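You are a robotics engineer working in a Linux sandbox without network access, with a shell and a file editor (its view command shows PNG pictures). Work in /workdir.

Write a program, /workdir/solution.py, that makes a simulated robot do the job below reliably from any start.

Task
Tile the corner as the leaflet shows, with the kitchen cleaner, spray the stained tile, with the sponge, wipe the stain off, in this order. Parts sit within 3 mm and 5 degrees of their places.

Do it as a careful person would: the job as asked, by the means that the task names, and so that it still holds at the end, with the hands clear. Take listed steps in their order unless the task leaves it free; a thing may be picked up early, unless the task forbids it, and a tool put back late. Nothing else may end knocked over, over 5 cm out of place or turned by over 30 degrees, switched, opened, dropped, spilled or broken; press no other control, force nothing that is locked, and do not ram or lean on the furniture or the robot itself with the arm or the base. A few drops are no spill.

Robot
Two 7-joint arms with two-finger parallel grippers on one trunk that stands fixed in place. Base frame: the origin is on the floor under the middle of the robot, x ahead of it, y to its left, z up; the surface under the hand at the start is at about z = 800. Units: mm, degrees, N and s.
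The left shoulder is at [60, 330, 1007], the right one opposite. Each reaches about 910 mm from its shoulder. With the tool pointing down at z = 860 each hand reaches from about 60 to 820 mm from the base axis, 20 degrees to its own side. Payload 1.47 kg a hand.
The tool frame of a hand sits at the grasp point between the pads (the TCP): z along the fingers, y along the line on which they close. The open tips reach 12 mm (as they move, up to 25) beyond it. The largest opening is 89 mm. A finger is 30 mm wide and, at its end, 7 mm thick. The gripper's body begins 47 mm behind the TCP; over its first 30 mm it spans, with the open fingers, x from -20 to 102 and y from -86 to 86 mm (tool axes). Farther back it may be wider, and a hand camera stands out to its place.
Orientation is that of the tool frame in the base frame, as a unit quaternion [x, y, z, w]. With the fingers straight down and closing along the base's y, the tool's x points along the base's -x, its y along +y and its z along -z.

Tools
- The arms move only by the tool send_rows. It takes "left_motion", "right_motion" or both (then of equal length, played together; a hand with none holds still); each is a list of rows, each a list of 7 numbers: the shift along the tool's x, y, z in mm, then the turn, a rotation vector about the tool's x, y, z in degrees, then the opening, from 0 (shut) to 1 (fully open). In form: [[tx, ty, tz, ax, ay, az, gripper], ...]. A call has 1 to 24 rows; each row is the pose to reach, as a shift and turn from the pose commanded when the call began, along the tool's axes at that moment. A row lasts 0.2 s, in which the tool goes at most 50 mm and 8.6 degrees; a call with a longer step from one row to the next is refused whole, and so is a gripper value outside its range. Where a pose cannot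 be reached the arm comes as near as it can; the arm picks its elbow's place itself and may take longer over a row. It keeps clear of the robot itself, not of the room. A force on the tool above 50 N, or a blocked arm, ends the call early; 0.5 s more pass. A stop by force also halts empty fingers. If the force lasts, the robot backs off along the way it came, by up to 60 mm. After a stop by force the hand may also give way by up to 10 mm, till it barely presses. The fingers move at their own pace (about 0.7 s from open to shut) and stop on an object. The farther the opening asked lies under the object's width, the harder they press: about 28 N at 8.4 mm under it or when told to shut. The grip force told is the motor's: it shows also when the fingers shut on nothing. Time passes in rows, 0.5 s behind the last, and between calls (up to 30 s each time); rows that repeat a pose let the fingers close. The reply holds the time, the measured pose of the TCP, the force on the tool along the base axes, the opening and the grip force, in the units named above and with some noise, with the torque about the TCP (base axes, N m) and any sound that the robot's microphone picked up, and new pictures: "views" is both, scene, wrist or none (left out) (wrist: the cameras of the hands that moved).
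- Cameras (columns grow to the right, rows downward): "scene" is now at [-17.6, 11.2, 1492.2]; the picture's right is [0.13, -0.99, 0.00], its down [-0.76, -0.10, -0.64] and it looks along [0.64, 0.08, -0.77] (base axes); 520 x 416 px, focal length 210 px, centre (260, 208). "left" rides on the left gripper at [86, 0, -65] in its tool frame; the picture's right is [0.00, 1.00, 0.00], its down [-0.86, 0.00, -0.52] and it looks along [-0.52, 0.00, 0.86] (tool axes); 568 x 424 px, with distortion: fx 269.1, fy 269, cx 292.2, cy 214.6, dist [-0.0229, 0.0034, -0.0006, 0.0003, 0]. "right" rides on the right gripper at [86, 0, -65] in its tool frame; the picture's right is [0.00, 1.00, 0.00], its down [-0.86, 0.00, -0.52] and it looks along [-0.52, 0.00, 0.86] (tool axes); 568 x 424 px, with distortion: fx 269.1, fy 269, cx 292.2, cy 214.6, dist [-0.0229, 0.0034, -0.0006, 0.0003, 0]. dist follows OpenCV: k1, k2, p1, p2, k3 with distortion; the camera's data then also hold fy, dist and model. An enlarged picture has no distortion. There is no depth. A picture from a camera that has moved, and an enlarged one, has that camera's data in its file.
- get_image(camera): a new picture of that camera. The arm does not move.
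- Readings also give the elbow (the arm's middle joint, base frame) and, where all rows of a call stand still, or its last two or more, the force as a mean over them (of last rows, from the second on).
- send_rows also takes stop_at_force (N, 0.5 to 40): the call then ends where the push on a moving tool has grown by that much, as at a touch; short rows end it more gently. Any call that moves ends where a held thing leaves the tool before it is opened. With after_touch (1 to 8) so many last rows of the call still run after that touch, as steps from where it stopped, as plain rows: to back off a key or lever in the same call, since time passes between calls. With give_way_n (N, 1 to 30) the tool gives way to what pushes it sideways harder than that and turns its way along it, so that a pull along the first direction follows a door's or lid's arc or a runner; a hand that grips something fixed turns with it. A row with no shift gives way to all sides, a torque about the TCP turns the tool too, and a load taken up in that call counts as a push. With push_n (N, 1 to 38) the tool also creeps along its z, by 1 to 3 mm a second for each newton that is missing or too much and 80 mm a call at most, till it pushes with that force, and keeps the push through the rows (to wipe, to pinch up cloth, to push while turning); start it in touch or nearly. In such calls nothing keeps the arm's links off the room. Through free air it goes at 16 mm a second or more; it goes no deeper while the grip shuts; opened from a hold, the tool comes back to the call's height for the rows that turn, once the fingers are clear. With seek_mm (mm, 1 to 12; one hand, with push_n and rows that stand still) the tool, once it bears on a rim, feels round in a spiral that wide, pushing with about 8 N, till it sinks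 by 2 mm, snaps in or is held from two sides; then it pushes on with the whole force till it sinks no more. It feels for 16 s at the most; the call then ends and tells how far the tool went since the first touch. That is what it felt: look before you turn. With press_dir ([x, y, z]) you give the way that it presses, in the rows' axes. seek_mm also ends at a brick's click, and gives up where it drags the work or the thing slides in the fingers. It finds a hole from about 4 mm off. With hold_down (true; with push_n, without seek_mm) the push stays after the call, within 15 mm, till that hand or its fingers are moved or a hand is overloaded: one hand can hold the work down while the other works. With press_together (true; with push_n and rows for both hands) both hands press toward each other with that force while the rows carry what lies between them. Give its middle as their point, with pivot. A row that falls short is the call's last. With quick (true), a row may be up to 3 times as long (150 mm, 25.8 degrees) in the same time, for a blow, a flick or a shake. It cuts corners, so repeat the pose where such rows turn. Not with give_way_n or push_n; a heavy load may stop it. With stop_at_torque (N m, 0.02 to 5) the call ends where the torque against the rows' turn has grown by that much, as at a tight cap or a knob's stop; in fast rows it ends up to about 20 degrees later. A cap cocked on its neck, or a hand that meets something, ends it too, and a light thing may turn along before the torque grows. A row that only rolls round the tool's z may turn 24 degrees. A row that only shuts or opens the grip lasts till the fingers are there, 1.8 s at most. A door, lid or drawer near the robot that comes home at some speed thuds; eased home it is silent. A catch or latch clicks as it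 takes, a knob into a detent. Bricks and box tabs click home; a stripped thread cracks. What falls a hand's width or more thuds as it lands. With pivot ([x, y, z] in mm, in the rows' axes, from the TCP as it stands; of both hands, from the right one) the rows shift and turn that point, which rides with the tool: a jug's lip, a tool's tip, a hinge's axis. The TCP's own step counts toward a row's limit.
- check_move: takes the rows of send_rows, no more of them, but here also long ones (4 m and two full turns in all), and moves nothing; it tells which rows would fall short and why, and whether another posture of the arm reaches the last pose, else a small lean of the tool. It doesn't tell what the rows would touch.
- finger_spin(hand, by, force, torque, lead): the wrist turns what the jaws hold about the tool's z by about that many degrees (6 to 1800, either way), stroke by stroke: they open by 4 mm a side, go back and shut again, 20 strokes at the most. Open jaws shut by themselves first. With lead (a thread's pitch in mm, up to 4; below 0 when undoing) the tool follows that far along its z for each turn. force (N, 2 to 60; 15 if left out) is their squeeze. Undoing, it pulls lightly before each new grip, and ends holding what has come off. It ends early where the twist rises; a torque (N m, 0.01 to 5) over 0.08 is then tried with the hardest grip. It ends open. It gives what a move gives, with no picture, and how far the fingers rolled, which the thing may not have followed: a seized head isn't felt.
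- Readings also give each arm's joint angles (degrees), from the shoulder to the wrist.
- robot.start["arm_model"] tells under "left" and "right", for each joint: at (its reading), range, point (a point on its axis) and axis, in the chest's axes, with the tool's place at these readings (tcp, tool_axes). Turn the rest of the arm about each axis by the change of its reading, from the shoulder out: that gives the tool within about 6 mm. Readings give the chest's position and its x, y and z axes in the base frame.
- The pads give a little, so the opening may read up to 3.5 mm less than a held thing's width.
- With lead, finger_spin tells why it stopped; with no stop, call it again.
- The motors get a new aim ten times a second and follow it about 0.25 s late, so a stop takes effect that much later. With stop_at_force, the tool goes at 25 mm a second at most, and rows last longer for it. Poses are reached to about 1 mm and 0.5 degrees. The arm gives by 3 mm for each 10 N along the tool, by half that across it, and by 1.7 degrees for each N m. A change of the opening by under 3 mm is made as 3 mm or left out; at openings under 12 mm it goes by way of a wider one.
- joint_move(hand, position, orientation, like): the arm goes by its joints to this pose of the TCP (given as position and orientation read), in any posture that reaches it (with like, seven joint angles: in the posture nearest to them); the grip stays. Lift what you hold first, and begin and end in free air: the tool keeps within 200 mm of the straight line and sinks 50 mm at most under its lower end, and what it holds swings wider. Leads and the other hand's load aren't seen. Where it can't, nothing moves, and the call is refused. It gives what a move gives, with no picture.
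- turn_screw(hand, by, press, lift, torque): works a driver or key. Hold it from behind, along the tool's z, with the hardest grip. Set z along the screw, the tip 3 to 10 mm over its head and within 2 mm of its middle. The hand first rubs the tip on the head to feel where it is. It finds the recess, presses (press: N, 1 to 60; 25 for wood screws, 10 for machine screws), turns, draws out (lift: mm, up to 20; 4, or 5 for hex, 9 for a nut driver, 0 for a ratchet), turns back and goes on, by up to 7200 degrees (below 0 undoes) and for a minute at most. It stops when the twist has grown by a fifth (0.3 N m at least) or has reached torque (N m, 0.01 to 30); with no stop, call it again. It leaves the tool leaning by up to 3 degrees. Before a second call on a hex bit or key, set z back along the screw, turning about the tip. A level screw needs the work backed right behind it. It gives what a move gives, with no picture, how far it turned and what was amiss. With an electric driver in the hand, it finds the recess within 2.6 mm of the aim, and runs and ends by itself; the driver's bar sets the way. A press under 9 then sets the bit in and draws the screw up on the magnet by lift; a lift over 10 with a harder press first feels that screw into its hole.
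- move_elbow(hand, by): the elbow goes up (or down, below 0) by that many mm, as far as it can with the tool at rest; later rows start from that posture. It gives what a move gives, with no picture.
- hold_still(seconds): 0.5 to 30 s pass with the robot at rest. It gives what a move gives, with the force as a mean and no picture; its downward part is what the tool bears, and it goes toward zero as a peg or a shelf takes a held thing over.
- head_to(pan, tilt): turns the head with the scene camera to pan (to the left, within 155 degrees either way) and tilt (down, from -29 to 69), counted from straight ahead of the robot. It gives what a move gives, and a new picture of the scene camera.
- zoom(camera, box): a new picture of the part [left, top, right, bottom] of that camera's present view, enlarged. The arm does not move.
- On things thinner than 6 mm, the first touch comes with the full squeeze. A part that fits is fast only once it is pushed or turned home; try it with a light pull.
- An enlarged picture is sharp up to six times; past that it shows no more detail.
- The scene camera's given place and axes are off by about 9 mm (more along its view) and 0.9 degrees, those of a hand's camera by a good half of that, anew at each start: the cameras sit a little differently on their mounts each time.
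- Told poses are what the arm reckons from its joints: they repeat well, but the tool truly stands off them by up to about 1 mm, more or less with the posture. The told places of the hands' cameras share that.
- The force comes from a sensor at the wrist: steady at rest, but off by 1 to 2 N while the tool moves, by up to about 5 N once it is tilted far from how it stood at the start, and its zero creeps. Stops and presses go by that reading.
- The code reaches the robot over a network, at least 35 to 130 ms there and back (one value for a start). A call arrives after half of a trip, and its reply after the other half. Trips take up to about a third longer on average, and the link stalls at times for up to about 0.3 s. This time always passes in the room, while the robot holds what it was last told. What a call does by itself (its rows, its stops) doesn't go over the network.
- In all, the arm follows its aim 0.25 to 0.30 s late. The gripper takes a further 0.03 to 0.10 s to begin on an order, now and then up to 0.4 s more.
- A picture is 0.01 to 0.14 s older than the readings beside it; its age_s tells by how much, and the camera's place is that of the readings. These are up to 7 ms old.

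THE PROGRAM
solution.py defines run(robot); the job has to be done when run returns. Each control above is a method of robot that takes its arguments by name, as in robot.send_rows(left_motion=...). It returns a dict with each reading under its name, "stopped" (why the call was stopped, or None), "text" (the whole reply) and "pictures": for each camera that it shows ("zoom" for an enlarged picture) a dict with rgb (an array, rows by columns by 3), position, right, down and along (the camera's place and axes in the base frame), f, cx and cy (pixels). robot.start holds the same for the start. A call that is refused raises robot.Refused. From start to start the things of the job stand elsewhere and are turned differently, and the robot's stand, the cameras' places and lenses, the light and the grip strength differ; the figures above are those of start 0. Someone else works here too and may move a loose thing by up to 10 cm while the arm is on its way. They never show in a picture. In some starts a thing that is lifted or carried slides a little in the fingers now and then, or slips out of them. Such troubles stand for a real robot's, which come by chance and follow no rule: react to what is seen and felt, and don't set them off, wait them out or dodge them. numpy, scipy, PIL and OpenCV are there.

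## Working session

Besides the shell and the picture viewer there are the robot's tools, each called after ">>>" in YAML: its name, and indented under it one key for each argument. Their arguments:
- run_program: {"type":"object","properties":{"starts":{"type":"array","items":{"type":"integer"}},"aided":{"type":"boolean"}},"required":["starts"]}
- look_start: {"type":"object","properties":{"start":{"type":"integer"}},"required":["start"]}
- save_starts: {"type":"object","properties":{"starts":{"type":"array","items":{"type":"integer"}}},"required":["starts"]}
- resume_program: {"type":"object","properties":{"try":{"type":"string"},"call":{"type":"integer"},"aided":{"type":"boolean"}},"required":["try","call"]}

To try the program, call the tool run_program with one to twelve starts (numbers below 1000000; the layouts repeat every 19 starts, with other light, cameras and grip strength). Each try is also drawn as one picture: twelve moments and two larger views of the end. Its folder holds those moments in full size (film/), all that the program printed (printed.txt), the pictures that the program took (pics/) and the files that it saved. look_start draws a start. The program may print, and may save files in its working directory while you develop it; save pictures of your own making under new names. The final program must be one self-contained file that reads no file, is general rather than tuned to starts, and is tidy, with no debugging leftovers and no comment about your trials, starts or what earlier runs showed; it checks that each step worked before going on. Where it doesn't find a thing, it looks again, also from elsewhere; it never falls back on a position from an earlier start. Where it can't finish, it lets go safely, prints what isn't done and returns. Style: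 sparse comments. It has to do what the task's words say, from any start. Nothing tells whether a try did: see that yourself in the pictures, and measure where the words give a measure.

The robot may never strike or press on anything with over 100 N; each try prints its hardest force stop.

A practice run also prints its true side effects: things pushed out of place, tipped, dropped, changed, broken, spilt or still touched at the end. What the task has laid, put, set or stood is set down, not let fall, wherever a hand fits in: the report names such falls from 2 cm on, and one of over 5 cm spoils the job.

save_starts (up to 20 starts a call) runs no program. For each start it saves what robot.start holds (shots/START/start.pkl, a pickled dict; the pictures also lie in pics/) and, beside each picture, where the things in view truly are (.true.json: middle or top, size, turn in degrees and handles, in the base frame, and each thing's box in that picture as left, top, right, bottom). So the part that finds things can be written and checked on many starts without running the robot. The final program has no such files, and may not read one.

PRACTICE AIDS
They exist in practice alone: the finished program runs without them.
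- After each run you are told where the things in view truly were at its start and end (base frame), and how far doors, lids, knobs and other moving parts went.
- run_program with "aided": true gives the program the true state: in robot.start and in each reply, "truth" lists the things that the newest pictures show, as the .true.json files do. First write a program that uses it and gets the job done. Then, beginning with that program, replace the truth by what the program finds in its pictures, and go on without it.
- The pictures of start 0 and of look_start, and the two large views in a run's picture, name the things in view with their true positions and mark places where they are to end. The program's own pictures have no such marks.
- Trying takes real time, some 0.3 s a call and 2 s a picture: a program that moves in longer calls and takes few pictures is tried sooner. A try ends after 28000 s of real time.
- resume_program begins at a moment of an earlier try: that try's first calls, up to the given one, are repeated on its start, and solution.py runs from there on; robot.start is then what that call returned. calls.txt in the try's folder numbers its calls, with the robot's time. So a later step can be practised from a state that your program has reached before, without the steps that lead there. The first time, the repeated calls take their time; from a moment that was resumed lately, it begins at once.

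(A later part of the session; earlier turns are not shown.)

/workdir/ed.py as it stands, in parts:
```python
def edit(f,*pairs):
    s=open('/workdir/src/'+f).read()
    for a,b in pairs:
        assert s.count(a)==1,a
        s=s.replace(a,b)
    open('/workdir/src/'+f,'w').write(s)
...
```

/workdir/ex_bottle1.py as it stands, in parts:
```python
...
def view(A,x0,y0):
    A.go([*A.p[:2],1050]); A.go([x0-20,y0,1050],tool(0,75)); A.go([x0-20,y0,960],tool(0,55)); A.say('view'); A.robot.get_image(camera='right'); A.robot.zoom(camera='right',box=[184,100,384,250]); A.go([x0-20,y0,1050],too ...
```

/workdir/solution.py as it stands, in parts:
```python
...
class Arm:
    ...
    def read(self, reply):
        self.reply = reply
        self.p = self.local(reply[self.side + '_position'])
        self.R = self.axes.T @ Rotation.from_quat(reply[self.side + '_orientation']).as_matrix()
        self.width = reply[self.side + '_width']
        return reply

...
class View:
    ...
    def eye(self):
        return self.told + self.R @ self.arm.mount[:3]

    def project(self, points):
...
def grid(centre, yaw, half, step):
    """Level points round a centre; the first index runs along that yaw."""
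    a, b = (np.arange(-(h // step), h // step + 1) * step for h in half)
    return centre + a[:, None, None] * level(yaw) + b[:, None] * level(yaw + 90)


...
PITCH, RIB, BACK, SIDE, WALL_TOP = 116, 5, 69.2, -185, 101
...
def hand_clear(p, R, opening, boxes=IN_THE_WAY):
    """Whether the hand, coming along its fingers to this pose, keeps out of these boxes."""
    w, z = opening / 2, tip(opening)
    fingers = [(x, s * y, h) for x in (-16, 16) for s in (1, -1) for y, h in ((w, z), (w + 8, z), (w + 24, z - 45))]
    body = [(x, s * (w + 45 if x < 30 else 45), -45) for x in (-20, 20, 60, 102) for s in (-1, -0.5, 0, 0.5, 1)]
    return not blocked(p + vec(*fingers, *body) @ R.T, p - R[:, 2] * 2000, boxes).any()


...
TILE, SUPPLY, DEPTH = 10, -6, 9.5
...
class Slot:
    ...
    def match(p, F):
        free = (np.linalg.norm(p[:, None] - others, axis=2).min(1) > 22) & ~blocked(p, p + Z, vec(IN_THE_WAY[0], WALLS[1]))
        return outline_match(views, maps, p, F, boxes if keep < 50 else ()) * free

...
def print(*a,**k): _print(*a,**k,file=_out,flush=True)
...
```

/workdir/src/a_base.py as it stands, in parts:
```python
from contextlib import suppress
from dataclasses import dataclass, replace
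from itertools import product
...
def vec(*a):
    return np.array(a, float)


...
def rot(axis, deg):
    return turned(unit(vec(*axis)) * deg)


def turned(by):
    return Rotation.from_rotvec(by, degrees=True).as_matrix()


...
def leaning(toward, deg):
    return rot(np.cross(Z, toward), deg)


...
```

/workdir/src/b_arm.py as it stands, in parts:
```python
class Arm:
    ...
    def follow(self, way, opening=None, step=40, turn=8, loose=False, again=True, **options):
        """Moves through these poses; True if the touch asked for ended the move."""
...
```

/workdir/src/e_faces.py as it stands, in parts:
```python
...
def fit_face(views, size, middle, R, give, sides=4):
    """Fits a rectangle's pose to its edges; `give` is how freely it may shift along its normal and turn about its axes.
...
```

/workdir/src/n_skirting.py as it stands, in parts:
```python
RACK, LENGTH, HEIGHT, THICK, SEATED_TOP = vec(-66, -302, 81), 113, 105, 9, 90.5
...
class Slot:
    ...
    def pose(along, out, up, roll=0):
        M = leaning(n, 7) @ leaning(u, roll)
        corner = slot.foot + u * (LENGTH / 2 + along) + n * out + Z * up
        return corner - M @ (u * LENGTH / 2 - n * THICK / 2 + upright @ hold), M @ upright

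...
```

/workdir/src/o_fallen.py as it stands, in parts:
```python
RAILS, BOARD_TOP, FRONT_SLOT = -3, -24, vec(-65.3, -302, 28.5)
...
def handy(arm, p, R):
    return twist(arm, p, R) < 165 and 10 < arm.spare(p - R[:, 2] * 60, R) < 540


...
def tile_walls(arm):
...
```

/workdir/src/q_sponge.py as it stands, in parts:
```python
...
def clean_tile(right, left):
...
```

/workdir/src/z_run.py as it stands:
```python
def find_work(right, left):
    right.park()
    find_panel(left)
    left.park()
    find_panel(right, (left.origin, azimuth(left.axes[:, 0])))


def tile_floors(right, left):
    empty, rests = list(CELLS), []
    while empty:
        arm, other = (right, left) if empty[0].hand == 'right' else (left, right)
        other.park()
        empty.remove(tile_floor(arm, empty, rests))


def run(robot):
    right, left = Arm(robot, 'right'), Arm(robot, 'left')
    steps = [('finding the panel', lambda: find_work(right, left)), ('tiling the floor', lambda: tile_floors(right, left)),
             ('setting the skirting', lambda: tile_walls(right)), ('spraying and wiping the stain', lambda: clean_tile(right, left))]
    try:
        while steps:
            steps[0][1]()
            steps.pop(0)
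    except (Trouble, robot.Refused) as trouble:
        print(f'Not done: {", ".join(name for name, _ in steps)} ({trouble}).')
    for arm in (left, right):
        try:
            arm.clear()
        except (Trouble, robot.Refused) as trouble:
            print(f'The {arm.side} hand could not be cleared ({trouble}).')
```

```bash
cd /workdir; cat mk.sh; ./mk.sh final; python3 -m pyflakes solution.py 2>&1 | head; python3 - <<'E'
import ast,re
s=open('/workdir/solution.py').read()
t=ast.parse(s)
names=[]
for n in t.body:
    if isinstance(n,(ast.FunctionDef,ast.ClassDef)):
        names.append(n.name)
        if isinstance(n,ast.ClassDef): names+=[m.name for m in n.body if isinstance(m,ast.FunctionDef)]
    elif isinstance(n,ast.Assign):
        for tg in n.targets: names+=[x.id for x in ast.walk(tg) if isinstance(x,ast.Name)]
for n in names:
    c=len(re.findall(r'\b'+n+r'\b',s))
    if c<2: print('unused',n)
import collections
print([k for k,v in collections.Counter(names).items() if v>1])
L=s.split('\n')
print(len(L), sorted([(len(l),i+1) for i,l in enumerate(L) if len(l)>135],reverse=True))
print([ (i+1,l) for i,l in enumerate(L) if '#' in l])
for i,l in enumerate(L):
    if re.match(r'(def|class|@)',l) and not (L[i-1]=='' and L[i-2]=='' and L[i-3]!='' or L[i-1].startswith('@')): print('spacing',i+1,l)
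E
```

```text
#!/bin/bash
# experiment build: all parts + debug hooks + ex.py;  "final" builds the clean file
if [ "$1" = final ]; then cat src/[a-z]_*.py > solution.py; else cat src/[a-z]_*.py src/dbg.py ex.py > solution.py; fi
python3 -m py_compile solution.py && wc -l solution.py
1780 solution.py
python3.13: No module named pyflakes
['__init__']
1781 [(145, 1129), (140, 1167), (139, 1305), (138, 213), (137, 1118), (136, 1674)]
[(88, '        # The last joint tells which way round the wrist is wound.'), (293, '            # A tile that snaps down into its place can stop the arm by the jolt.'), (400, "# The panel's frame: origin in the middle of its floor, x toward the back wall."), (679, "# The cleaner's neck, collar, trigger, nozzle and head, from the middle of its foot, and which of them are orange."), (836, '        # The narrow tiles lie by the basin: held off their middle, they keep the camera clear of it.'), (1120, '        # A touch on the floor tiles tells how far the tile hangs out of the fingers.'), (1287, '        # One finger first raises the edge till there is room to reach deeper.'), (1436, "READY = 25  # The nozzle's heading at which the right hand gets round the bottle from behind."), (1481, 'BY_BODY = Grasp(vec(-16, 0, 112), 0, 15, 89, 56, -60)  # Held here, the bottle balances when it is tipped.'), (1528, '    # The bottle may have slid down till its head rests on the fingers.')]
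```

```bash
cd /workdir; cat src/c_eye.py src/d_panel.py src/e_faces.py src/f_things.py
```

```text
class View:
    """A picture from a hand's camera. Colours are log brightness, red over blue, and green over both."""

    def __init__(self, arm, picture):
        self.arm, self.picture = arm, picture
        self.p, self.R = arm.p, arm.R
        self.told = arm.local(picture['position'])
        self.told_axes = arm.axes.T @ vec(picture['right'], picture['down'], picture['along']).T
        r, g, b = np.log(cv2.GaussianBlur(picture['rgb'].astype('f4'), (0, 0), 0.7) + 6).transpose(2, 0, 1)
        self.colours = np.dstack([(r + g + b) / 3, r - b, g - (r + b) / 2])
        self.free = np.zeros(r.shape, 'u1')
        self.free[3:-3, 3:-3] = 1
        w, z = arm.width / 2, tip(arm.width)
        outline = [(w - 3, z + 3), (w + 12, z + 3), (w + 24, z - 45), (w + 45, z - 62), (w - 22, z - 70), (w - 4, z - 48)]
        for side in (1, -1):
            finger = vec(*[(x, side * y, z) for x in (-17, 17) for y, z in outline])
            uv = self.project(self.p + finger @ self.R.T).clip(-3000, 3000)
            cv2.fillPoly(self.free, [uv[:6].astype('i4')], 0)
            cv2.fillPoly(self.free, [uv[6:].astype('i4')], 0)
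            for i in range(6):
                cv2.fillConvexPoly(self.free, uv[[i, (i + 1) % 6, (i + 1) % 6 + 6, i + 6]].astype('i4'), 0)

    @property
    def eye(self):
        return self.told + self.R @ self.arm.mount[:3]

    def project(self, points):
        pic = self.picture
        q = (points - self.eye) @ (self.R @ turned(self.arm.mount[3:]) @ self.R.T @ self.told_axes)
        x, y = (np.clip(q[..., i] / np.maximum(q[..., 2], 0.1), -3, 3) for i in (0, 1))
        k1, k2, p1, p2, k3 = pic.get('dist', np.zeros(5))
        r = np.minimum(x * x + y * y, 2.5)
        u = x * k + 2 * p1 * x * y + p2 * (r + 2 * x * x)
        v = y * k + 2 * p2 * x * y + p1 * (r + 2 * y * y)
        return np.stack([pic['f'] * u + pic['cx'], pic.get('fy', pic['f']) * v + pic['cy']], -1) - 0.5

    def pixels(self, uv):
        """Colours at a table of picture positions; NaN where the fingers or the border are in the way."""
        uv = uv.astype('f4')
        colours = cv2.remap(self.colours, uv, None, cv2.INTER_LINEAR)
        colours[cv2.remap(self.free, uv, None, cv2.INTER_NEAREST) == 0] = np.nan
        return colours

    def sample(self, points):
        return self.pixels(self.project(points))

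    def profiles(self, points, along, outward, offsets):
        """Colours across lines through these points, with the points' pixels and the lines' normals."""
        uv = self.project(points)
        t = unit(self.project(points + along) - uv + 1e-9)
        n = t[:, ::-1] * (1, -1)
        n *= np.sign(((self.project(points + outward) - uv) * n).sum(1))[:, None]
        across = uv[:, None] + offsets[..., None] * n[:, None]
        return np.mean([self.pixels(across + k * t[:, None]) for k in (-3, -1.5, 0, 1.5, 3)], 0), uv, n

    def scale(self, points):
        return self.picture['f'] / np.maximum((points - self.eye) @ self.told_axes[:, 2], 1)


def grid(centre, yaw, half, step):
    """Level points round a centre; the first index runs along that yaw."""
    a, b = (np.arange(-(h // step), h // step + 1) * step for h in half)
    return centre + a[:, None, None] * level(yaw) + b[:, None] * level(yaw + 90)


def peaks(score, offsets):
    """Where each row is highest, between its samples, and how high."""
    score = np.nan_to_num(score, nan=-9)
    rows, k = np.arange(len(score)), score.argmax(1).clip(1, score.shape[1] - 2)
    a, b, c = (score[rows, k + i] for i in (-1, 0, 1))
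    at = offsets[rows, k] + np.clip((a - c) / (2 * (a - 2 * b + c) - 1e-9), -1, 1) * (offsets[:, 1] - offsets[:, 0])
    return at, np.where((b >= a) & (b >= c) & (np.minimum(a, c) > -9), b, 0)


def softened(misses, scale):
    """Misses weighted so that stray ones count little in a fit."""
    return np.sign(misses) * scale * np.sqrt(np.log1p((misses / scale) ** 2))


def blocked(points, eye, boxes):
    """Which points lie behind one of these upright boxes, each given as its low and high corner."""
    ray = (eye - points)[:, None, None] + 1e-9
    t = (boxes - points[:, None, None]) / ray
    enter, leave = t.min(2).max(-1), t.max(2).min(-1)
    return ((enter < leave) & (leave > 0) & (enter < 1)).any(1)


# The panel's frame: origin in the middle of its floor, x toward the back wall.
PITCH, RIB, BACK, SIDE, WALL_TOP = 116, 5, 69.2, -185, 101
WALLS = vec([(BACK - 2, SIDE - 14, -20), (BACK + 14, 188, WALL_TOP + 2)], [(-72, SIDE - 14, -20), (BACK, SIDE + 2, WALL_TOP + 2)])
IN_THE_WAY = vec([(BACK - 2, SIDE, -40), (BACK + 90, 190, WALL_TOP + 2)], [(-75, -362, -40), (BACK + 90, SIDE + 2, WALL_TOP + 2)],
                 [(-BACK, SIDE, -40), (BACK, -SIDE, -5)], [(-80, -170, -40), (0, 170, -19)])
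RIBS = PITCH * vec(*[[(-.5, y, 0), (.5, y, 0)] for y in (-1, -.5, .5, 1, 1.5)],
                   *[[(x, -.5, 0), (x, .5, 0)] for x in (-1 / 6, 1 / 6)], [(-.5, -1.5, 0), (-.5, 1.5, 0)]) + Z * RIB / 3


def on_panel(p):
    return abs(p[0]) < BACK and abs(p[1]) < -SIDE


def hand_clear(p, R, opening, boxes=IN_THE_WAY):
    """Whether the hand, coming along its fingers to this pose, keeps out of these boxes."""
    w, z = opening / 2, tip(opening)
    fingers = [(x, s * y, h) for x in (-16, 16) for s in (1, -1) for y, h in ((w, z), (w + 8, z), (w + 24, z - 45))]
    body = [(x, s * (w + 45 if x < 30 else 45), -45) for x in (-20, 20, 60, 102) for s in (-1, -0.5, 0, 0.5, 1)]
    return not blocked(p + vec(*fingers, *body) @ R.T, p - R[:, 2] * 2000, boxes).any()


def rib_points(spacing):
    points, along = [], []
    for a, b in RIBS:
        length = np.linalg.norm(b - a)
        for s in np.arange(6, length - 5, spacing):
            points.append(a + (b - a) * s / length)
            along.append(unit(b - a))
    return vec(*points), vec(*along)


def spot_panel(view, centre, half):
    """Searches the view for the pattern of the dark ribs: how well it matches, its middle and its yaw."""
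    points, along = rib_points(4)
    best = -1, None, None
    for yaw, height in product(range(-15, 16, 3), (-10, 0, 10)):
        table = grid(centre + Z * height, yaw, half, 2)
        light, score = view.sample(table)[..., 0], 0
        for i in (0, 1):
            lines = np.nan_to_num(np.minimum(np.roll(light, 3, i), np.roll(light, -3, i)) - light, nan=0.02).clip(0, 0.15)
            pattern = np.zeros((61, 177), 'f4')
            pattern[tuple(np.round(points[along[:, i] == 0, :2] / 2 + (30, 88)).astype(int).T)] = 1
            score = score + cv2.filter2D(cv2.GaussianBlur(lines, (0, 0), 1), -1, pattern / pattern.sum() - 1 / pattern.size)
        at = np.unravel_index(score.argmax(), score.shape)
        if score[at] > best[0]:
            best = score[at], table[at], yaw
    return best


def fit_panel(arm, views, origin, yaw, reaches, give=0.05):
    """Fits the panel's pose and the error of the camera's mount to the ribs; also tells the share of them found."""
    points, along = rib_points(7)
    across = np.cross(Z, along)
    state, floor = np.r_[origin, yaw, arm.mount], origin[2]
    for reach in reaches:
        origin, turn, seen = state[:3], rot(Z, state[3]), []
        for view in views:
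            placed = origin + points @ turn.T
            scale = view.scale(placed)
            offsets = np.linspace(-1, 1, 41) * np.maximum(reach * scale, 2)[:, None]
            line = placed, along @ turn.T, across @ turn.T
            _, uv, n = view.profiles(*line, offsets)
            half = sum(abs(((view.project(placed + d) - uv) * n).sum(1)) for d in (across @ turn.T, Z * RIB / 2))[:, None]
            light = np.exp([view.profiles(*line, offsets + d)[0][..., 0] for d in (-half - 1, -half + 1, half - 1, half + 1)])
            at, height = peaks((light[0] - light[1] - light[2] + light[3]) / np.fmax.reduce(light, (0, 2))[:, None], offsets)
            ok = (height > 0.12) & ~blocked(points, (view.eye - origin) @ turn, WALLS)
            seen.append((view, points[ok], (uv + at[:, None] * n)[ok], n[ok] / scale[ok, None]))

        def edges(s):
            arm.mount = s[4:]
            return np.concatenate([((view.project(s[:3] + p @ rot(Z, s[3]).T) - uv) * n).sum(1) for view, p, uv, n in seen])

        def misfit(s):
            return np.r_[softened(edges(s), max(reach / 8, 0.4)), (s[2] - floor) / give, s[4:] / (3, 3, 4, 0.4, 0.4, 0.4)]

        state = optimize.least_squares(misfit, state).x
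    return state[:3], state[3], (abs(edges(state)) < 0.7).sum() / len(views) / len(points)


def register(arm, origin, yaw):
    """Looks at the empty panel from several sides, touches its floor and makes it the arm's work frame, if it is there."""
    def view_from(heading, pitch, distance, side):
        target = origin + level(yaw + 90) * side * arm.sign
        return arm.look_from(*gaze(target, tool(yaw - heading * arm.sign, pitch), distance), height=origin[2] + 130)

    arm.mount = np.zeros(6)
    views = [view_from(180, 90, 300, 40)]
    origin, yaw, share = fit_panel(arm, views, *spot_panel(views[0], origin, (120, 240))[1:], (12, 6, 3), give=30)
    for reach in (25, 4):
        floor = share > 0.6 and arm.probe(origin + level(yaw + 90) * 87 * arm.sign, arm.aim_R, reach, reach)
        if not floor:
            return False
        origin = vec(*origin[:2], floor)
    origin, yaw, _ = fit_panel(arm, views, origin, yaw, (12, 6, 3))
    for stance in ((180, 75, 240, 130), (165, 75, 240, -70), (90, 90, 240, -10), (90, 65, 240, 80), (20, 60, 240, 110)):
        views.append(view_from(*stance))
        origin, yaw, _ = fit_panel(arm, views, origin, yaw, (14, 9, 5, 3))
    origin, yaw, share = fit_panel(arm, views, origin, yaw, (2, 1.5))
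    if share < 0.5 or np.linalg.norm(arm.mount[:3]) > 40:
        arm.mount = np.zeros(6)
        return False
    arm.neutral = np.nanmedian(views[0].sample(grid(origin, yaw, (50, 160), 4)), (0, 1))
    arm.rebase(origin, yaw)
    return True


def find_panel(arm, first=None):
    if first and register(arm, *first):
        return
    for x, y in ((400, 100), (400, -80), (400, 220), (520, 60), (300, 60)):
        view = arm.look_from(vec(x, y, 1150), tool(-170 * arm.sign, 85), height=1150)
        score, origin, yaw = spot_panel(view, vec(x + 50, y, 835), (300, 450))
        if score > 0.05 and register(arm, vec(*origin[:2], 835), yaw):
            return
    raise Trouble('the corner panel was not found')


WEIGHTS = vec(1, 1.6, 1.6).astype('f4')


def rectangles(view, size, centre, half, yaws, wanted, step=1.5):
    """Level rectangles of this size with four clear edges and the wanted colour, best first, as (score, middle, yaw)."""
    def mean(image, a, b):
        return cv2.blur(image, (int(b / step) // 2 * 2 + 1, int(a / step) // 2 * 2 + 1))

    found, gap = [], 2
    for yaw in yaws:
        c, s = abs(level(yaw)[:2])
        table = grid(centre, yaw, (c * half[0] + s * half[1] + size[0] / 2 + 9, s * half[0] + c * half[1] + size[1] / 2 + 9), step)
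        colours = view.sample(table)
        seen = np.isfinite(colours[..., :1]).astype('f4')
        colours = np.nan_to_num(colours)
        edges = []
        for i in (0, 1):
            both = np.roll(seen, gap, i) * np.roll(seen, -gap, i)
            jump = (np.roll(colours, gap, i) - np.roll(colours, -gap, i)) * both * WEIGHTS
            piece, rest = ((0, size[1] * 0.7), (0, 0)) if i == 0 else ((size[0] * 0.2, 0), (size[0] * 0.75, 0))
            share = mean(mean(both, *piece), *rest)
            strength = mean(np.linalg.norm(mean(jump, *piece), axis=2), *rest) / np.maximum(share, 0.5)
            strength = np.maximum(strength, 0.15 * (share < 0.3))
            edges += [np.roll(strength, round(k * size[i] / 2 / step), i) for k in (-1, 1)]
        inner = size[0] - 8, size[1] - 6
        share = mean(seen, *inner)[..., None]
        inside = mean(colours, *inner) / np.maximum(share, 0.1)
        spread = mean(colours[..., 1:] ** 2, *inner) / np.maximum(share, 0.1) - inside[..., 1:] ** 2
        score = np.sqrt(np.tanh(np.array(edges) / 0.6).prod(0)) ** 0.5 * np.exp(-spread.sum(2) / 0.02)
        score *= (share[..., 0] > 0.85) & wanted(inside - view.arm.neutral) & (abs(table - centre)[..., :2] <= half).all(2)
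        for at in zip(*np.nonzero((score > 0.15) & (score == ndimage.maximum_filter(score, 9)))):
            found.append((score[at], table[at], yaw))
    best = []
    for item in sorted(found, key=lambda item: -item[0]):
        if all((abs((item[1] - p) @ rot(Z, yaw))[:2] > vec(*size) * 0.6 + 5).any() for _, p, yaw in best):
            best.append(item)
    return best


def fit_face(views, size, middle, R, give, sides=4):
    """Fits a rectangle's pose to its edges; `give` is how freely it may shift along its normal and turn about its axes.

    Returns the pose and the share of each edge that was found where the pose has it."""
    points, outward, number = [], [], []
    for i, (d, length, width) in enumerate([(X, *size), (-X, *size), (Y, *size[::-1]), (-Y, *size[::-1])][:sides]):
        for s in np.linspace(-1, 1, 14 if width > 60 else 8) * (width / 2 - 5):
            points.append(d * length / 2 + np.cross(Z, d) * s)
            outward.append(d)
            number.append(i)
    points, outward, number = vec(*points), vec(*outward), np.array(number)
    state = np.zeros(6)
    for reach in (5, 3, 2):
        turn, seen, visible = R @ turned(state[3:]), [], []
        placed = middle + R @ state[:3] + points @ turn.T
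        for view in views:
            scale = view.scale(placed)
            offsets = np.linspace(-1, 1, 33) * (reach * scale + 1)[:, None]
            (first, uv, n), (inner, *_), (outer, *_) = (
                view.profiles(placed, np.cross(Z, outward) @ turn.T, outward @ turn.T, offsets + d) for d in (-2.5, -0.9, 0.9))
            passed = np.fmax.accumulate(np.linalg.norm((first - first[:, :1]) * WEIGHTS, axis=2), 1)
            at, height = peaks(np.linalg.norm((outer - inner) * WEIGHTS, axis=2) * np.exp(-(passed / 0.25) ** 2), offsets)
            clear = np.isfinite(outer[:, 16, 0]) & ~blocked(placed, view.eye, WALLS)
            ok = clear & (height > 0.05)
            seen.append((view, points[ok], (uv + at[:, None] * n)[ok], n[ok] / scale[ok, None], number[ok]))
            visible.append(number[clear])

        def misfit(s):
            edges = [((view.project(middle + R @ s[:3] + p @ (R @ turned(s[3:])).T) - uv) * n).sum(1) for view, p, uv, n, _ in seen]
            return np.concatenate([*edges, s / (30, 30, *give)])

        fit = optimize.least_squares(misfit, state, loss='cauchy', f_scale=max(reach / 5, 0.4))
        state = fit.x
    good = np.concatenate([item[4] for item in seen])[abs(fit.fun[:-6]) < 0.8]
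    share = np.bincount(good, minlength=sides) / np.maximum(np.bincount(np.concatenate(visible), minlength=sides), 4)
    return middle + R @ state[:3], R @ turned(state[3:]), share


def glazed(colour):
    return (abs(colour[..., 1]) < 0.22) & (abs(colour[..., 2]) < 0.15)


def tilted_faces(view, size, centre, half, wanted):
    """Rectangles of this size and colour in any lie that the view shows whole, as (middle, axes), the clearest first."""
    faces = []
    for scale, narrow in product((0.94, 1.03), (1, 0.8, 0.62, 0.45)):
        seeming = size[0] * scale, size[1] * scale * narrow
        for score, p, yaw in rectangles(view, seeming, centre, half, range(0, 180, 6), wanted, 2)[:6]:
            ray, across = view.eye - p, level(yaw + 90)
            facing = np.arctan2(ray @ across, ray[2])
            for roll in np.degrees(facing + vec(1, -1) * np.arccos(narrow * np.cos(facing))) if score > 0.33 else ():
                p, R, share = fit_face([view], size, view.eye - ray / scale, leaning(across, roll) @ rot(Z, yaw), (10, 10, 10, 30))
                if share.min() > 0.35 and share.mean() > 0.76 and abs(p[2] - centre[2]) < 40 and R[2, 2] > 0.3:
                    faces.append((share.mean(), p, R))
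    faces.sort(key=lambda face: -face[0])
    return [(p, R) for i, (_, p, R) in enumerate(faces) if all(np.linalg.norm(p - face[1]) > 8 for face in faces[:i])]


def spot_standing(view, centre, half):
    """The middle and axes of the glaze of the nearest skirting tile that faces the view, or None."""
    table = grid(centre, 0, half, 1.5)

    def colour(offsets):
        colours = view.sample(table.reshape(-1, 1, 3) + offsets)
        count = np.isfinite(colours).sum(1)
        return (np.nansum(colours, 1) / np.where(count > 3, count, np.nan)).reshape(table.shape)

    down, along = -Z * np.linspace(10, 85, 10)[:, None], Y * np.linspace(-48, 48, 10)[:, None]
    sides = [np.linalg.norm((colour(down + s * Y * 54) - colour(down + s * Y * 59)) * WEIGHTS, axis=2) for s in (1, -1)]
    top = colour(along + X * 4.5)
    edges = [np.linalg.norm((top - colour(along + d)) * WEIGHTS, axis=2) for d in (X * 13, -Z * 7)]
    score = np.nan_to_num(np.tanh(np.array(sides + edges) / 0.3).prod(0) ** 0.25) * glazed(top - view.arm.neutral)
    good = (score > max(0.35, 0.7 * score.max())) & (score == ndimage.maximum_filter(score, 15))
    for p in table[good]:
        middle, R, share = fit_face([view], (113, 85), p - Z * 42.5, vec(-Y, Z, -X).T, (10, 0.1, 10, 0.1), sides=3)
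        if share.min() > 0.4 and share.mean() > 0.65:
            return middle - R[:, 1] * 10, R
    return None


def stain(view, middle, R):
    """How many square mm of the middle of a skirting tile's face are speckled dark."""
    a, b = np.meshgrid(np.arange(-48, 48.0), np.arange(-26, 26.0))
    light = view.sample(middle + a[..., None] * R[:, 0] + b[..., None] * R[:, 1])[..., 0]
    light = np.nan_to_num(light, nan=np.nanmedian(light))
    return int((cv2.morphologyEx(light, cv2.MORPH_BLACKHAT, np.ones((11, 1)))[5:-5] > 0.1).sum())


def orange(colour):
    return np.clip((colour[..., 1] - 0.55) / 0.4, 0, 1) * np.clip((colour[..., 1] / 2 - colour[..., 2] - 0.25) / 0.15, 0, 1)


def green(colour):
    return (colour[..., 2] > 0.11) & (colour[..., 2] - colour[..., 1] / 2 > 0.05)


def patches(view, wanted, centre, half):
    """Patches of a colour on the level plane through that centre: their points, 2 mm apart, and whether they are seen whole."""
    table = grid(centre, 0, half, 2)
    colours = view.sample(table) - view.arm.neutral
    unseen = ndimage.binary_dilation(np.isnan(colours[..., 0]), border_value=1)
    labels, _ = ndimage.label(wanted(colours) > 0.4)
    return [(table[labels == i], not unseen[labels == i].any())
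            for i in np.nonzero(np.bincount(labels.ravel()) > 6)[0] if i]


def spot_sponge(view, centre, half):
    """The middle and yaw of the sponge's green top, or None."""
    for points, whole in patches(view, green, centre, half):
        middle, (a, b), yaw = cv2.minAreaRect(points[:, :2].astype('f4'))
        if whole and 78 < max(a, b) < 104 and 50 < min(a, b) < 72 and 4 * len(points) > 0.88 * a * b:
            return vec(*middle, centre[2]), yaw + 90 * (a < b)
    return None


def prism(width, *outline):
    return vec(*[(x, y, z) for x, z in outline for y in (-width / 2, width / 2)])


def drum(*rings):
    return vec(*[level(a) * r + Z * z for a in range(0, 360, 30) for r, z in rings])


# The cleaner's neck, collar, trigger, nozzle and head, from the middle of its foot, and which of them are orange.
CLEANER = [(drum((12.7, 185), (12.7, 208)), 0), (drum((15.5, 208), (15.5, 226), (11, 240)), 1),
           (prism(10, (36, 243), (45, 243), (45, 201), (41, 201)), 1),
           (prism(13, (43, 251), (43, 265), (58, 251), (58, 265)), 1),
           (prism(25, (-41, 229), (-29, 262), (-20, 269), (43.5, 270), (43.5, 245)), 0)]


def likeness(views, foot, R):
    """How well a cleaner with this foot and these axes explains the orange in the views (0 to 1)."""
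    common, total = 0, 50
    for view in views:
        order = (0, 1, 2, 3, 4) if (view.eye - foot) @ R[:, 0] < 43 else (0, 1, 2, 4, 3)
        outlines = [view.project(foot + CLEANER[i][0] @ R.T) for i in order]
        low, high = (np.vstack(outlines).min(0).astype(int) - 6).clip(0), (np.vstack(outlines).max(0).astype(int) + 7).clip(0)
        window = slice(low[1], high[1]), slice(low[0], high[0])
        free = view.free[window]
        if not free.size:
            total += 200
            continue
        seen = orange(view.colours[window] - view.arm.neutral) * free
        drawn = np.zeros((free.shape[0] * 3, free.shape[1] * 3, 2), 'u1')
        for uv, i in zip(outlines, order):
            cv2.fillConvexPoly(drawn, cv2.convexHull(((uv - low) * 48 + 16).astype('i4')), (255 * CLEANER[i][1], 255), shift=4)
        paint, body = cv2.resize(drawn, free.shape[::-1], interpolation=cv2.INTER_AREA).transpose(2, 0, 1) / 255
        common += 2 * (paint * seen).sum()
        total += (paint ** 2 * free + seen ** 2 * np.maximum(body, 0.5 * cv2.dilate(body, np.ones((9, 9))))).sum()
    return common / total


def polish(misfit, start):
    simplex = start + 4 * np.eye(len(start) + 1, len(start), -1)
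    return optimize.minimize(misfit, start, method='Nelder-Mead', options={'initial_simplex': simplex, 'xatol': 0.2, 'fatol': 0.002})


def spot_held(view, foot, B):
    """The foot of a cleaner held at about this pose and the angle by which it has swung between the pads, or None."""
    def pose(s):
        R = B @ rot(Y, s[2])
        return foot + B @ (s[0], 0, s[1] + 235) - R[:, 2] * 235, R

    def misfit(s):
        return -likeness([view], *pose(s))

    guesses = sorted(product(range(-40, 41, 8), range(-40, 9, 8), range(-20, 21, 10)), key=misfit)[:3]
    best = min((polish(misfit, vec(*guess)) for guess in guesses), key=lambda fit: fit.fun)
    return (pose(best.x)[0], best.x[2]) if best.fun < -0.6 else None


def spot_cleaner(views, centre, half):
    """The foot and nozzle heading of the cleaner, tried round every small orange patch, or None."""
    guesses = []
    for view in views:
        for points, _ in patches(view, orange, centre + Z * 260, vec(*half) + 60):
            if len(points) < 250:
                tries = [np.r_[points.mean(0) - Z * 260 - level(h) * r, h] for h in range(0, 360, 8) for r in (50, 56)]
                guesses += sorted(((likeness(views, t[:3], rot(Z, t[3])), t) for t in tries), key=lambda guess: -guess[0])[:3]
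    fits = [polish(lambda s: 1e-3 * (s[2] - centre[2]) ** 2 - likeness(views, s[:3], rot(Z, s[3])), t)
            for _, t in sorted(guesses, key=lambda guess: -guess[0])[:10]]
    best = min(fits, key=lambda fit: fit.fun, default=None)
    if best is None or best.fun > -0.68:
        return None
    return best.x[:3], wrap(best.x[3])
```

```bash
cd /workdir; awk 'length>130 {print FILENAME":"FNR": "length": "$0}' src/[a-z]_*.py
```

```text
src/b_arm.py:141: 138:         pose = {'position': (self.origin + self.axes @ p).tolist(), 'orientation': Rotation.from_matrix(self.axes @ R).as_quat().tolist()}
src/e_faces.py:12: 131:         table = grid(centre, yaw, (c * half[0] + s * half[1] + size[0] / 2 + 9, s * half[0] + c * half[1] + size[1] / 2 + 9), step)
src/e_faces.py:68: 132:             edges = [((view.project(middle + R @ s[:3] + p @ (R @ turned(s[3:])).T) - uv) * n).sum(1) for view, p, uv, n, _ in seen]
src/e_faces.py:91: 131:                 p, R, share = fit_face([view], size, view.eye - ray / scale, leaning(across, roll) @ rot(Z, yaw), (10, 10, 10, 30))
src/f_things.py:97: 133:     return optimize.minimize(misfit, start, method='Nelder-Mead', options={'initial_simplex': simplex, 'xatol': 0.2, 'fatol': 0.002})
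src/n_skirting.py:65: 137:     arm.follow([(vec(*arm.aim[:2], high), arm.aim_R), (vec(*(slot.foot + n * 68 - upright @ hold)[:2], high), upright)], step=25, turn=6)
src/n_skirting.py:76: 145:             arm.follow([pose(nudge - 2.5, -0.3, -3), pose(nudge - 2.5, -0.3, -7.5, roll), pose(nudge + 2.5, -0.3, -7.5, roll)], step=1, turn=0.7)
src/o_fallen.py:4: 140: SUPPORTS = vec([(-999, -999, -99), (999, 999, BOARD_TOP)], [(-78, -347, -99), (92, -257, RAILS)], [(-BACK, SIDE, -99), (BACK, -SIDE, TILE)])
src/o_fallen.py:142: 139:             if all(hand_clear(q, R, opening if j < len(loose) else THICK, boxes) and handy(arm, q, R) for j, q in enumerate(loose + shut)):
src/p_cleaner.py:112: 131:     """How to hold the cleaner at arm's length: by its collar from the side, where the head is out of the way, else by its head."""
src/q_sponge.py:20: 136:     """The hand's pose on the sponge: tipped back, which lifts the camera over the wall, and leaning off the cleaner and the leaflet."""
src/z_run.py:19: 133:              ('setting the skirting', lambda: tile_walls(right)), ('spraying and wiping the stain', lambda: clean_tile(right, left))]
```

```bash
cd /workdir; python3 - <<'E'
from ed import *
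edit('a_base.py',("from contextlib import suppress\n",'"""Tiles the corner panel, sprays the stained tile with the kitchen cleaner and wipes it with the sponge."""\nfrom contextlib import suppress\n'))
edit('b_arm.py',("""        pose = {'position': (self.origin + self.axes @ p).tolist(), 'orientation': Rotation.from_matrix(self.axes @ R).as_quat().tolist()}
""","""        pose = {'position': (self.origin + self.axes @ p).tolist(),
                'orientation': Rotation.from_matrix(self.axes @ R).as_quat().tolist()}
"""))
edit('e_faces.py',("""        table = grid(centre, yaw, (c * half[0] + s * half[1] + size[0] / 2 + 9, s * half[0] + c * half[1] + size[1] / 2 + 9), step)
""","""        extent = c * half[0] + s * half[1] + size[0] / 2 + 9, s * half[0] + c * half[1] + size[1] / 2 + 9
        table = grid(centre, yaw, extent, step)
"""),("""            edges = [((view.project(middle + R @ s[:3] + p @ (R @ turned(s[3:])).T) - uv) * n).sum(1) for view, p, uv, n, _ in seen]
""","""            shifted, axes = middle + R @ s[:3], R @ turned(s[3:])
            edges = [((view.project(shifted + p @ axes.T) - uv) * n).sum(1) for view, p, uv, n, _ in seen]
"""),("""                p, R, share = fit_face([view], size, view.eye - ray / scale, leaning(across, roll) @ rot(Z, yaw), (10, 10, 10, 30))
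""","""                guess = view.eye - ray / scale, leaning(across, roll) @ rot(Z, yaw)
                p, R, share = fit_face([view], size, *guess, (10, 10, 10, 30))
"""))
edit('f_things.py',("""    simplex = start + 4 * np.eye(len(start) + 1, len(start), -1)
    return optimize.minimize(misfit, start, method='Nelder-Mead', options={'initial_simplex': simplex, 'xatol': 0.2, 'fatol': 0.002})
""","""    options = {'initial_simplex': start + 4 * np.eye(len(start) + 1, len(start), -1), 'xatol': 0.2, 'fatol': 0.002}
    return optimize.minimize(misfit, start, method='Nelder-Mead', options=options)
"""))
edit('n_skirting.py',("""    arm.follow([(vec(*arm.aim[:2], high), arm.aim_R), (vec(*(slot.foot + n * 68 - upright @ hold)[:2], high), upright)], step=25, turn=6)
""","""    over = vec(*(slot.foot + n * 68 - upright @ hold)[:2], high)
    arm.follow([(vec(*arm.aim[:2], high), arm.aim_R), (over, upright)], step=25, turn=6)
"""),("""            arm.follow([pose(nudge - 2.5, -0.3, -3), pose(nudge - 2.5, -0.3, -7.5, roll), pose(nudge + 2.5, -0.3, -7.5, roll)], step=1, turn=0.7)
""","""            feed = [pose(nudge - 2.5, -0.3, -3), pose(nudge - 2.5, -0.3, -7.5, roll), pose(nudge + 2.5, -0.3, -7.5, roll)]
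            arm.follow(feed, step=1, turn=0.7)
"""))
edit('o_fallen.py',("""SUPPORTS = vec([(-999, -999, -99), (999, 999, BOARD_TOP)], [(-78, -347, -99), (92, -257, RAILS)], [(-BACK, SIDE, -99), (BACK, -SIDE, TILE)])
""","""SUPPORTS = vec([(-999, -999, -99), (999, 999, BOARD_TOP)], [(-78, -347, -99), (92, -257, RAILS)],
               [(-BACK, SIDE, -99), (BACK, -SIDE, TILE)])
# The leaflet to the right of the board, and what stands behind the board.
"""),("""            if all(hand_clear(q, R, opening if j < len(loose) else THICK, boxes) and handy(arm, q, R) for j, q in enumerate(loose + shut)):
""","""            stages = [(q, opening) for q in loose] + [(q, THICK) for q in shut]
            if all(hand_clear(q, R, width, boxes) and handy(arm, q, R) for q, width in stages):
"""))
edit('p_cleaner.py',("How to hold the cleaner at arm's length: by its collar from the side, where the head is out of the way, else by its head.","How to hold the cleaner at arm's length: by its collar where the head is out of the way, else by its head."))
edit('q_sponge.py',("The hand's pose on the sponge: tipped back, which lifts the camera over the wall, and leaning off the cleaner and the leaflet.","The hand's pose on the sponge: tipped back to lift the camera over the wall, and leaning off cleaner and leaflet."))
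edit('z_run.py',("""    steps = [('finding the panel', lambda: find_work(right, left)), ('tiling the floor', lambda: tile_floors(right, left)),
             ('setting the skirting', lambda: tile_walls(right)), ('spraying and wiping the stain', lambda: clean_tile(right, left))]
""","""    steps = [('finding the panel', lambda: find_work(right, left)),
             ('tiling the floor', lambda: tile_floors(right, left)),
             ('setting the skirting', lambda: tile_walls(right)),
             ('spraying and wiping the stain', lambda: clean_tile(right, left))]
"""))
E
./mk.sh final; awk 'length>130' solution.py | wc -l; grep -n -i "open(\|pickle\|debug\|truth\|trial\|print(" solution.py; tail -32 solution.py; cp solution.py final_115.py
```

```text
1792 solution.py
0
1787:        print(f'Not done: {", ".join(name for name, _ in steps)} ({trouble}).')
1792:            print(f'The {arm.side} hand could not be cleared ({trouble}).')
def find_work(right, left):
    right.park()
    find_panel(left)
    left.park()
    find_panel(right, (left.origin, azimuth(left.axes[:, 0])))


def tile_floors(right, left):
    empty, rests = list(CELLS), []
    while empty:
        arm, other = (right, left) if empty[0].hand == 'right' else (left, right)
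        other.park()
        empty.remove(tile_floor(arm, empty, rests))


def run(robot):
    right, left = Arm(robot, 'right'), Arm(robot, 'left')
    steps = [('finding the panel', lambda: find_work(right, left)),
             ('tiling the floor', lambda: tile_floors(right, left)),
             ('setting the skirting', lambda: tile_walls(right)),
             ('spraying and wiping the stain', lambda: clean_tile(right, left))]
    try:
        while steps:
            steps[0][1]()
            steps.pop(0)
    except (Trouble, robot.Refused) as trouble:
        print(f'Not done: {", ".join(name for name, _ in steps)} ({trouble}).')
    for arm in (left, right):
        try:
            arm.clear()
        except (Trouble, robot.Refused) as trouble:
            print(f'The {arm.side} hand could not be cleared ({trouble}).')
```

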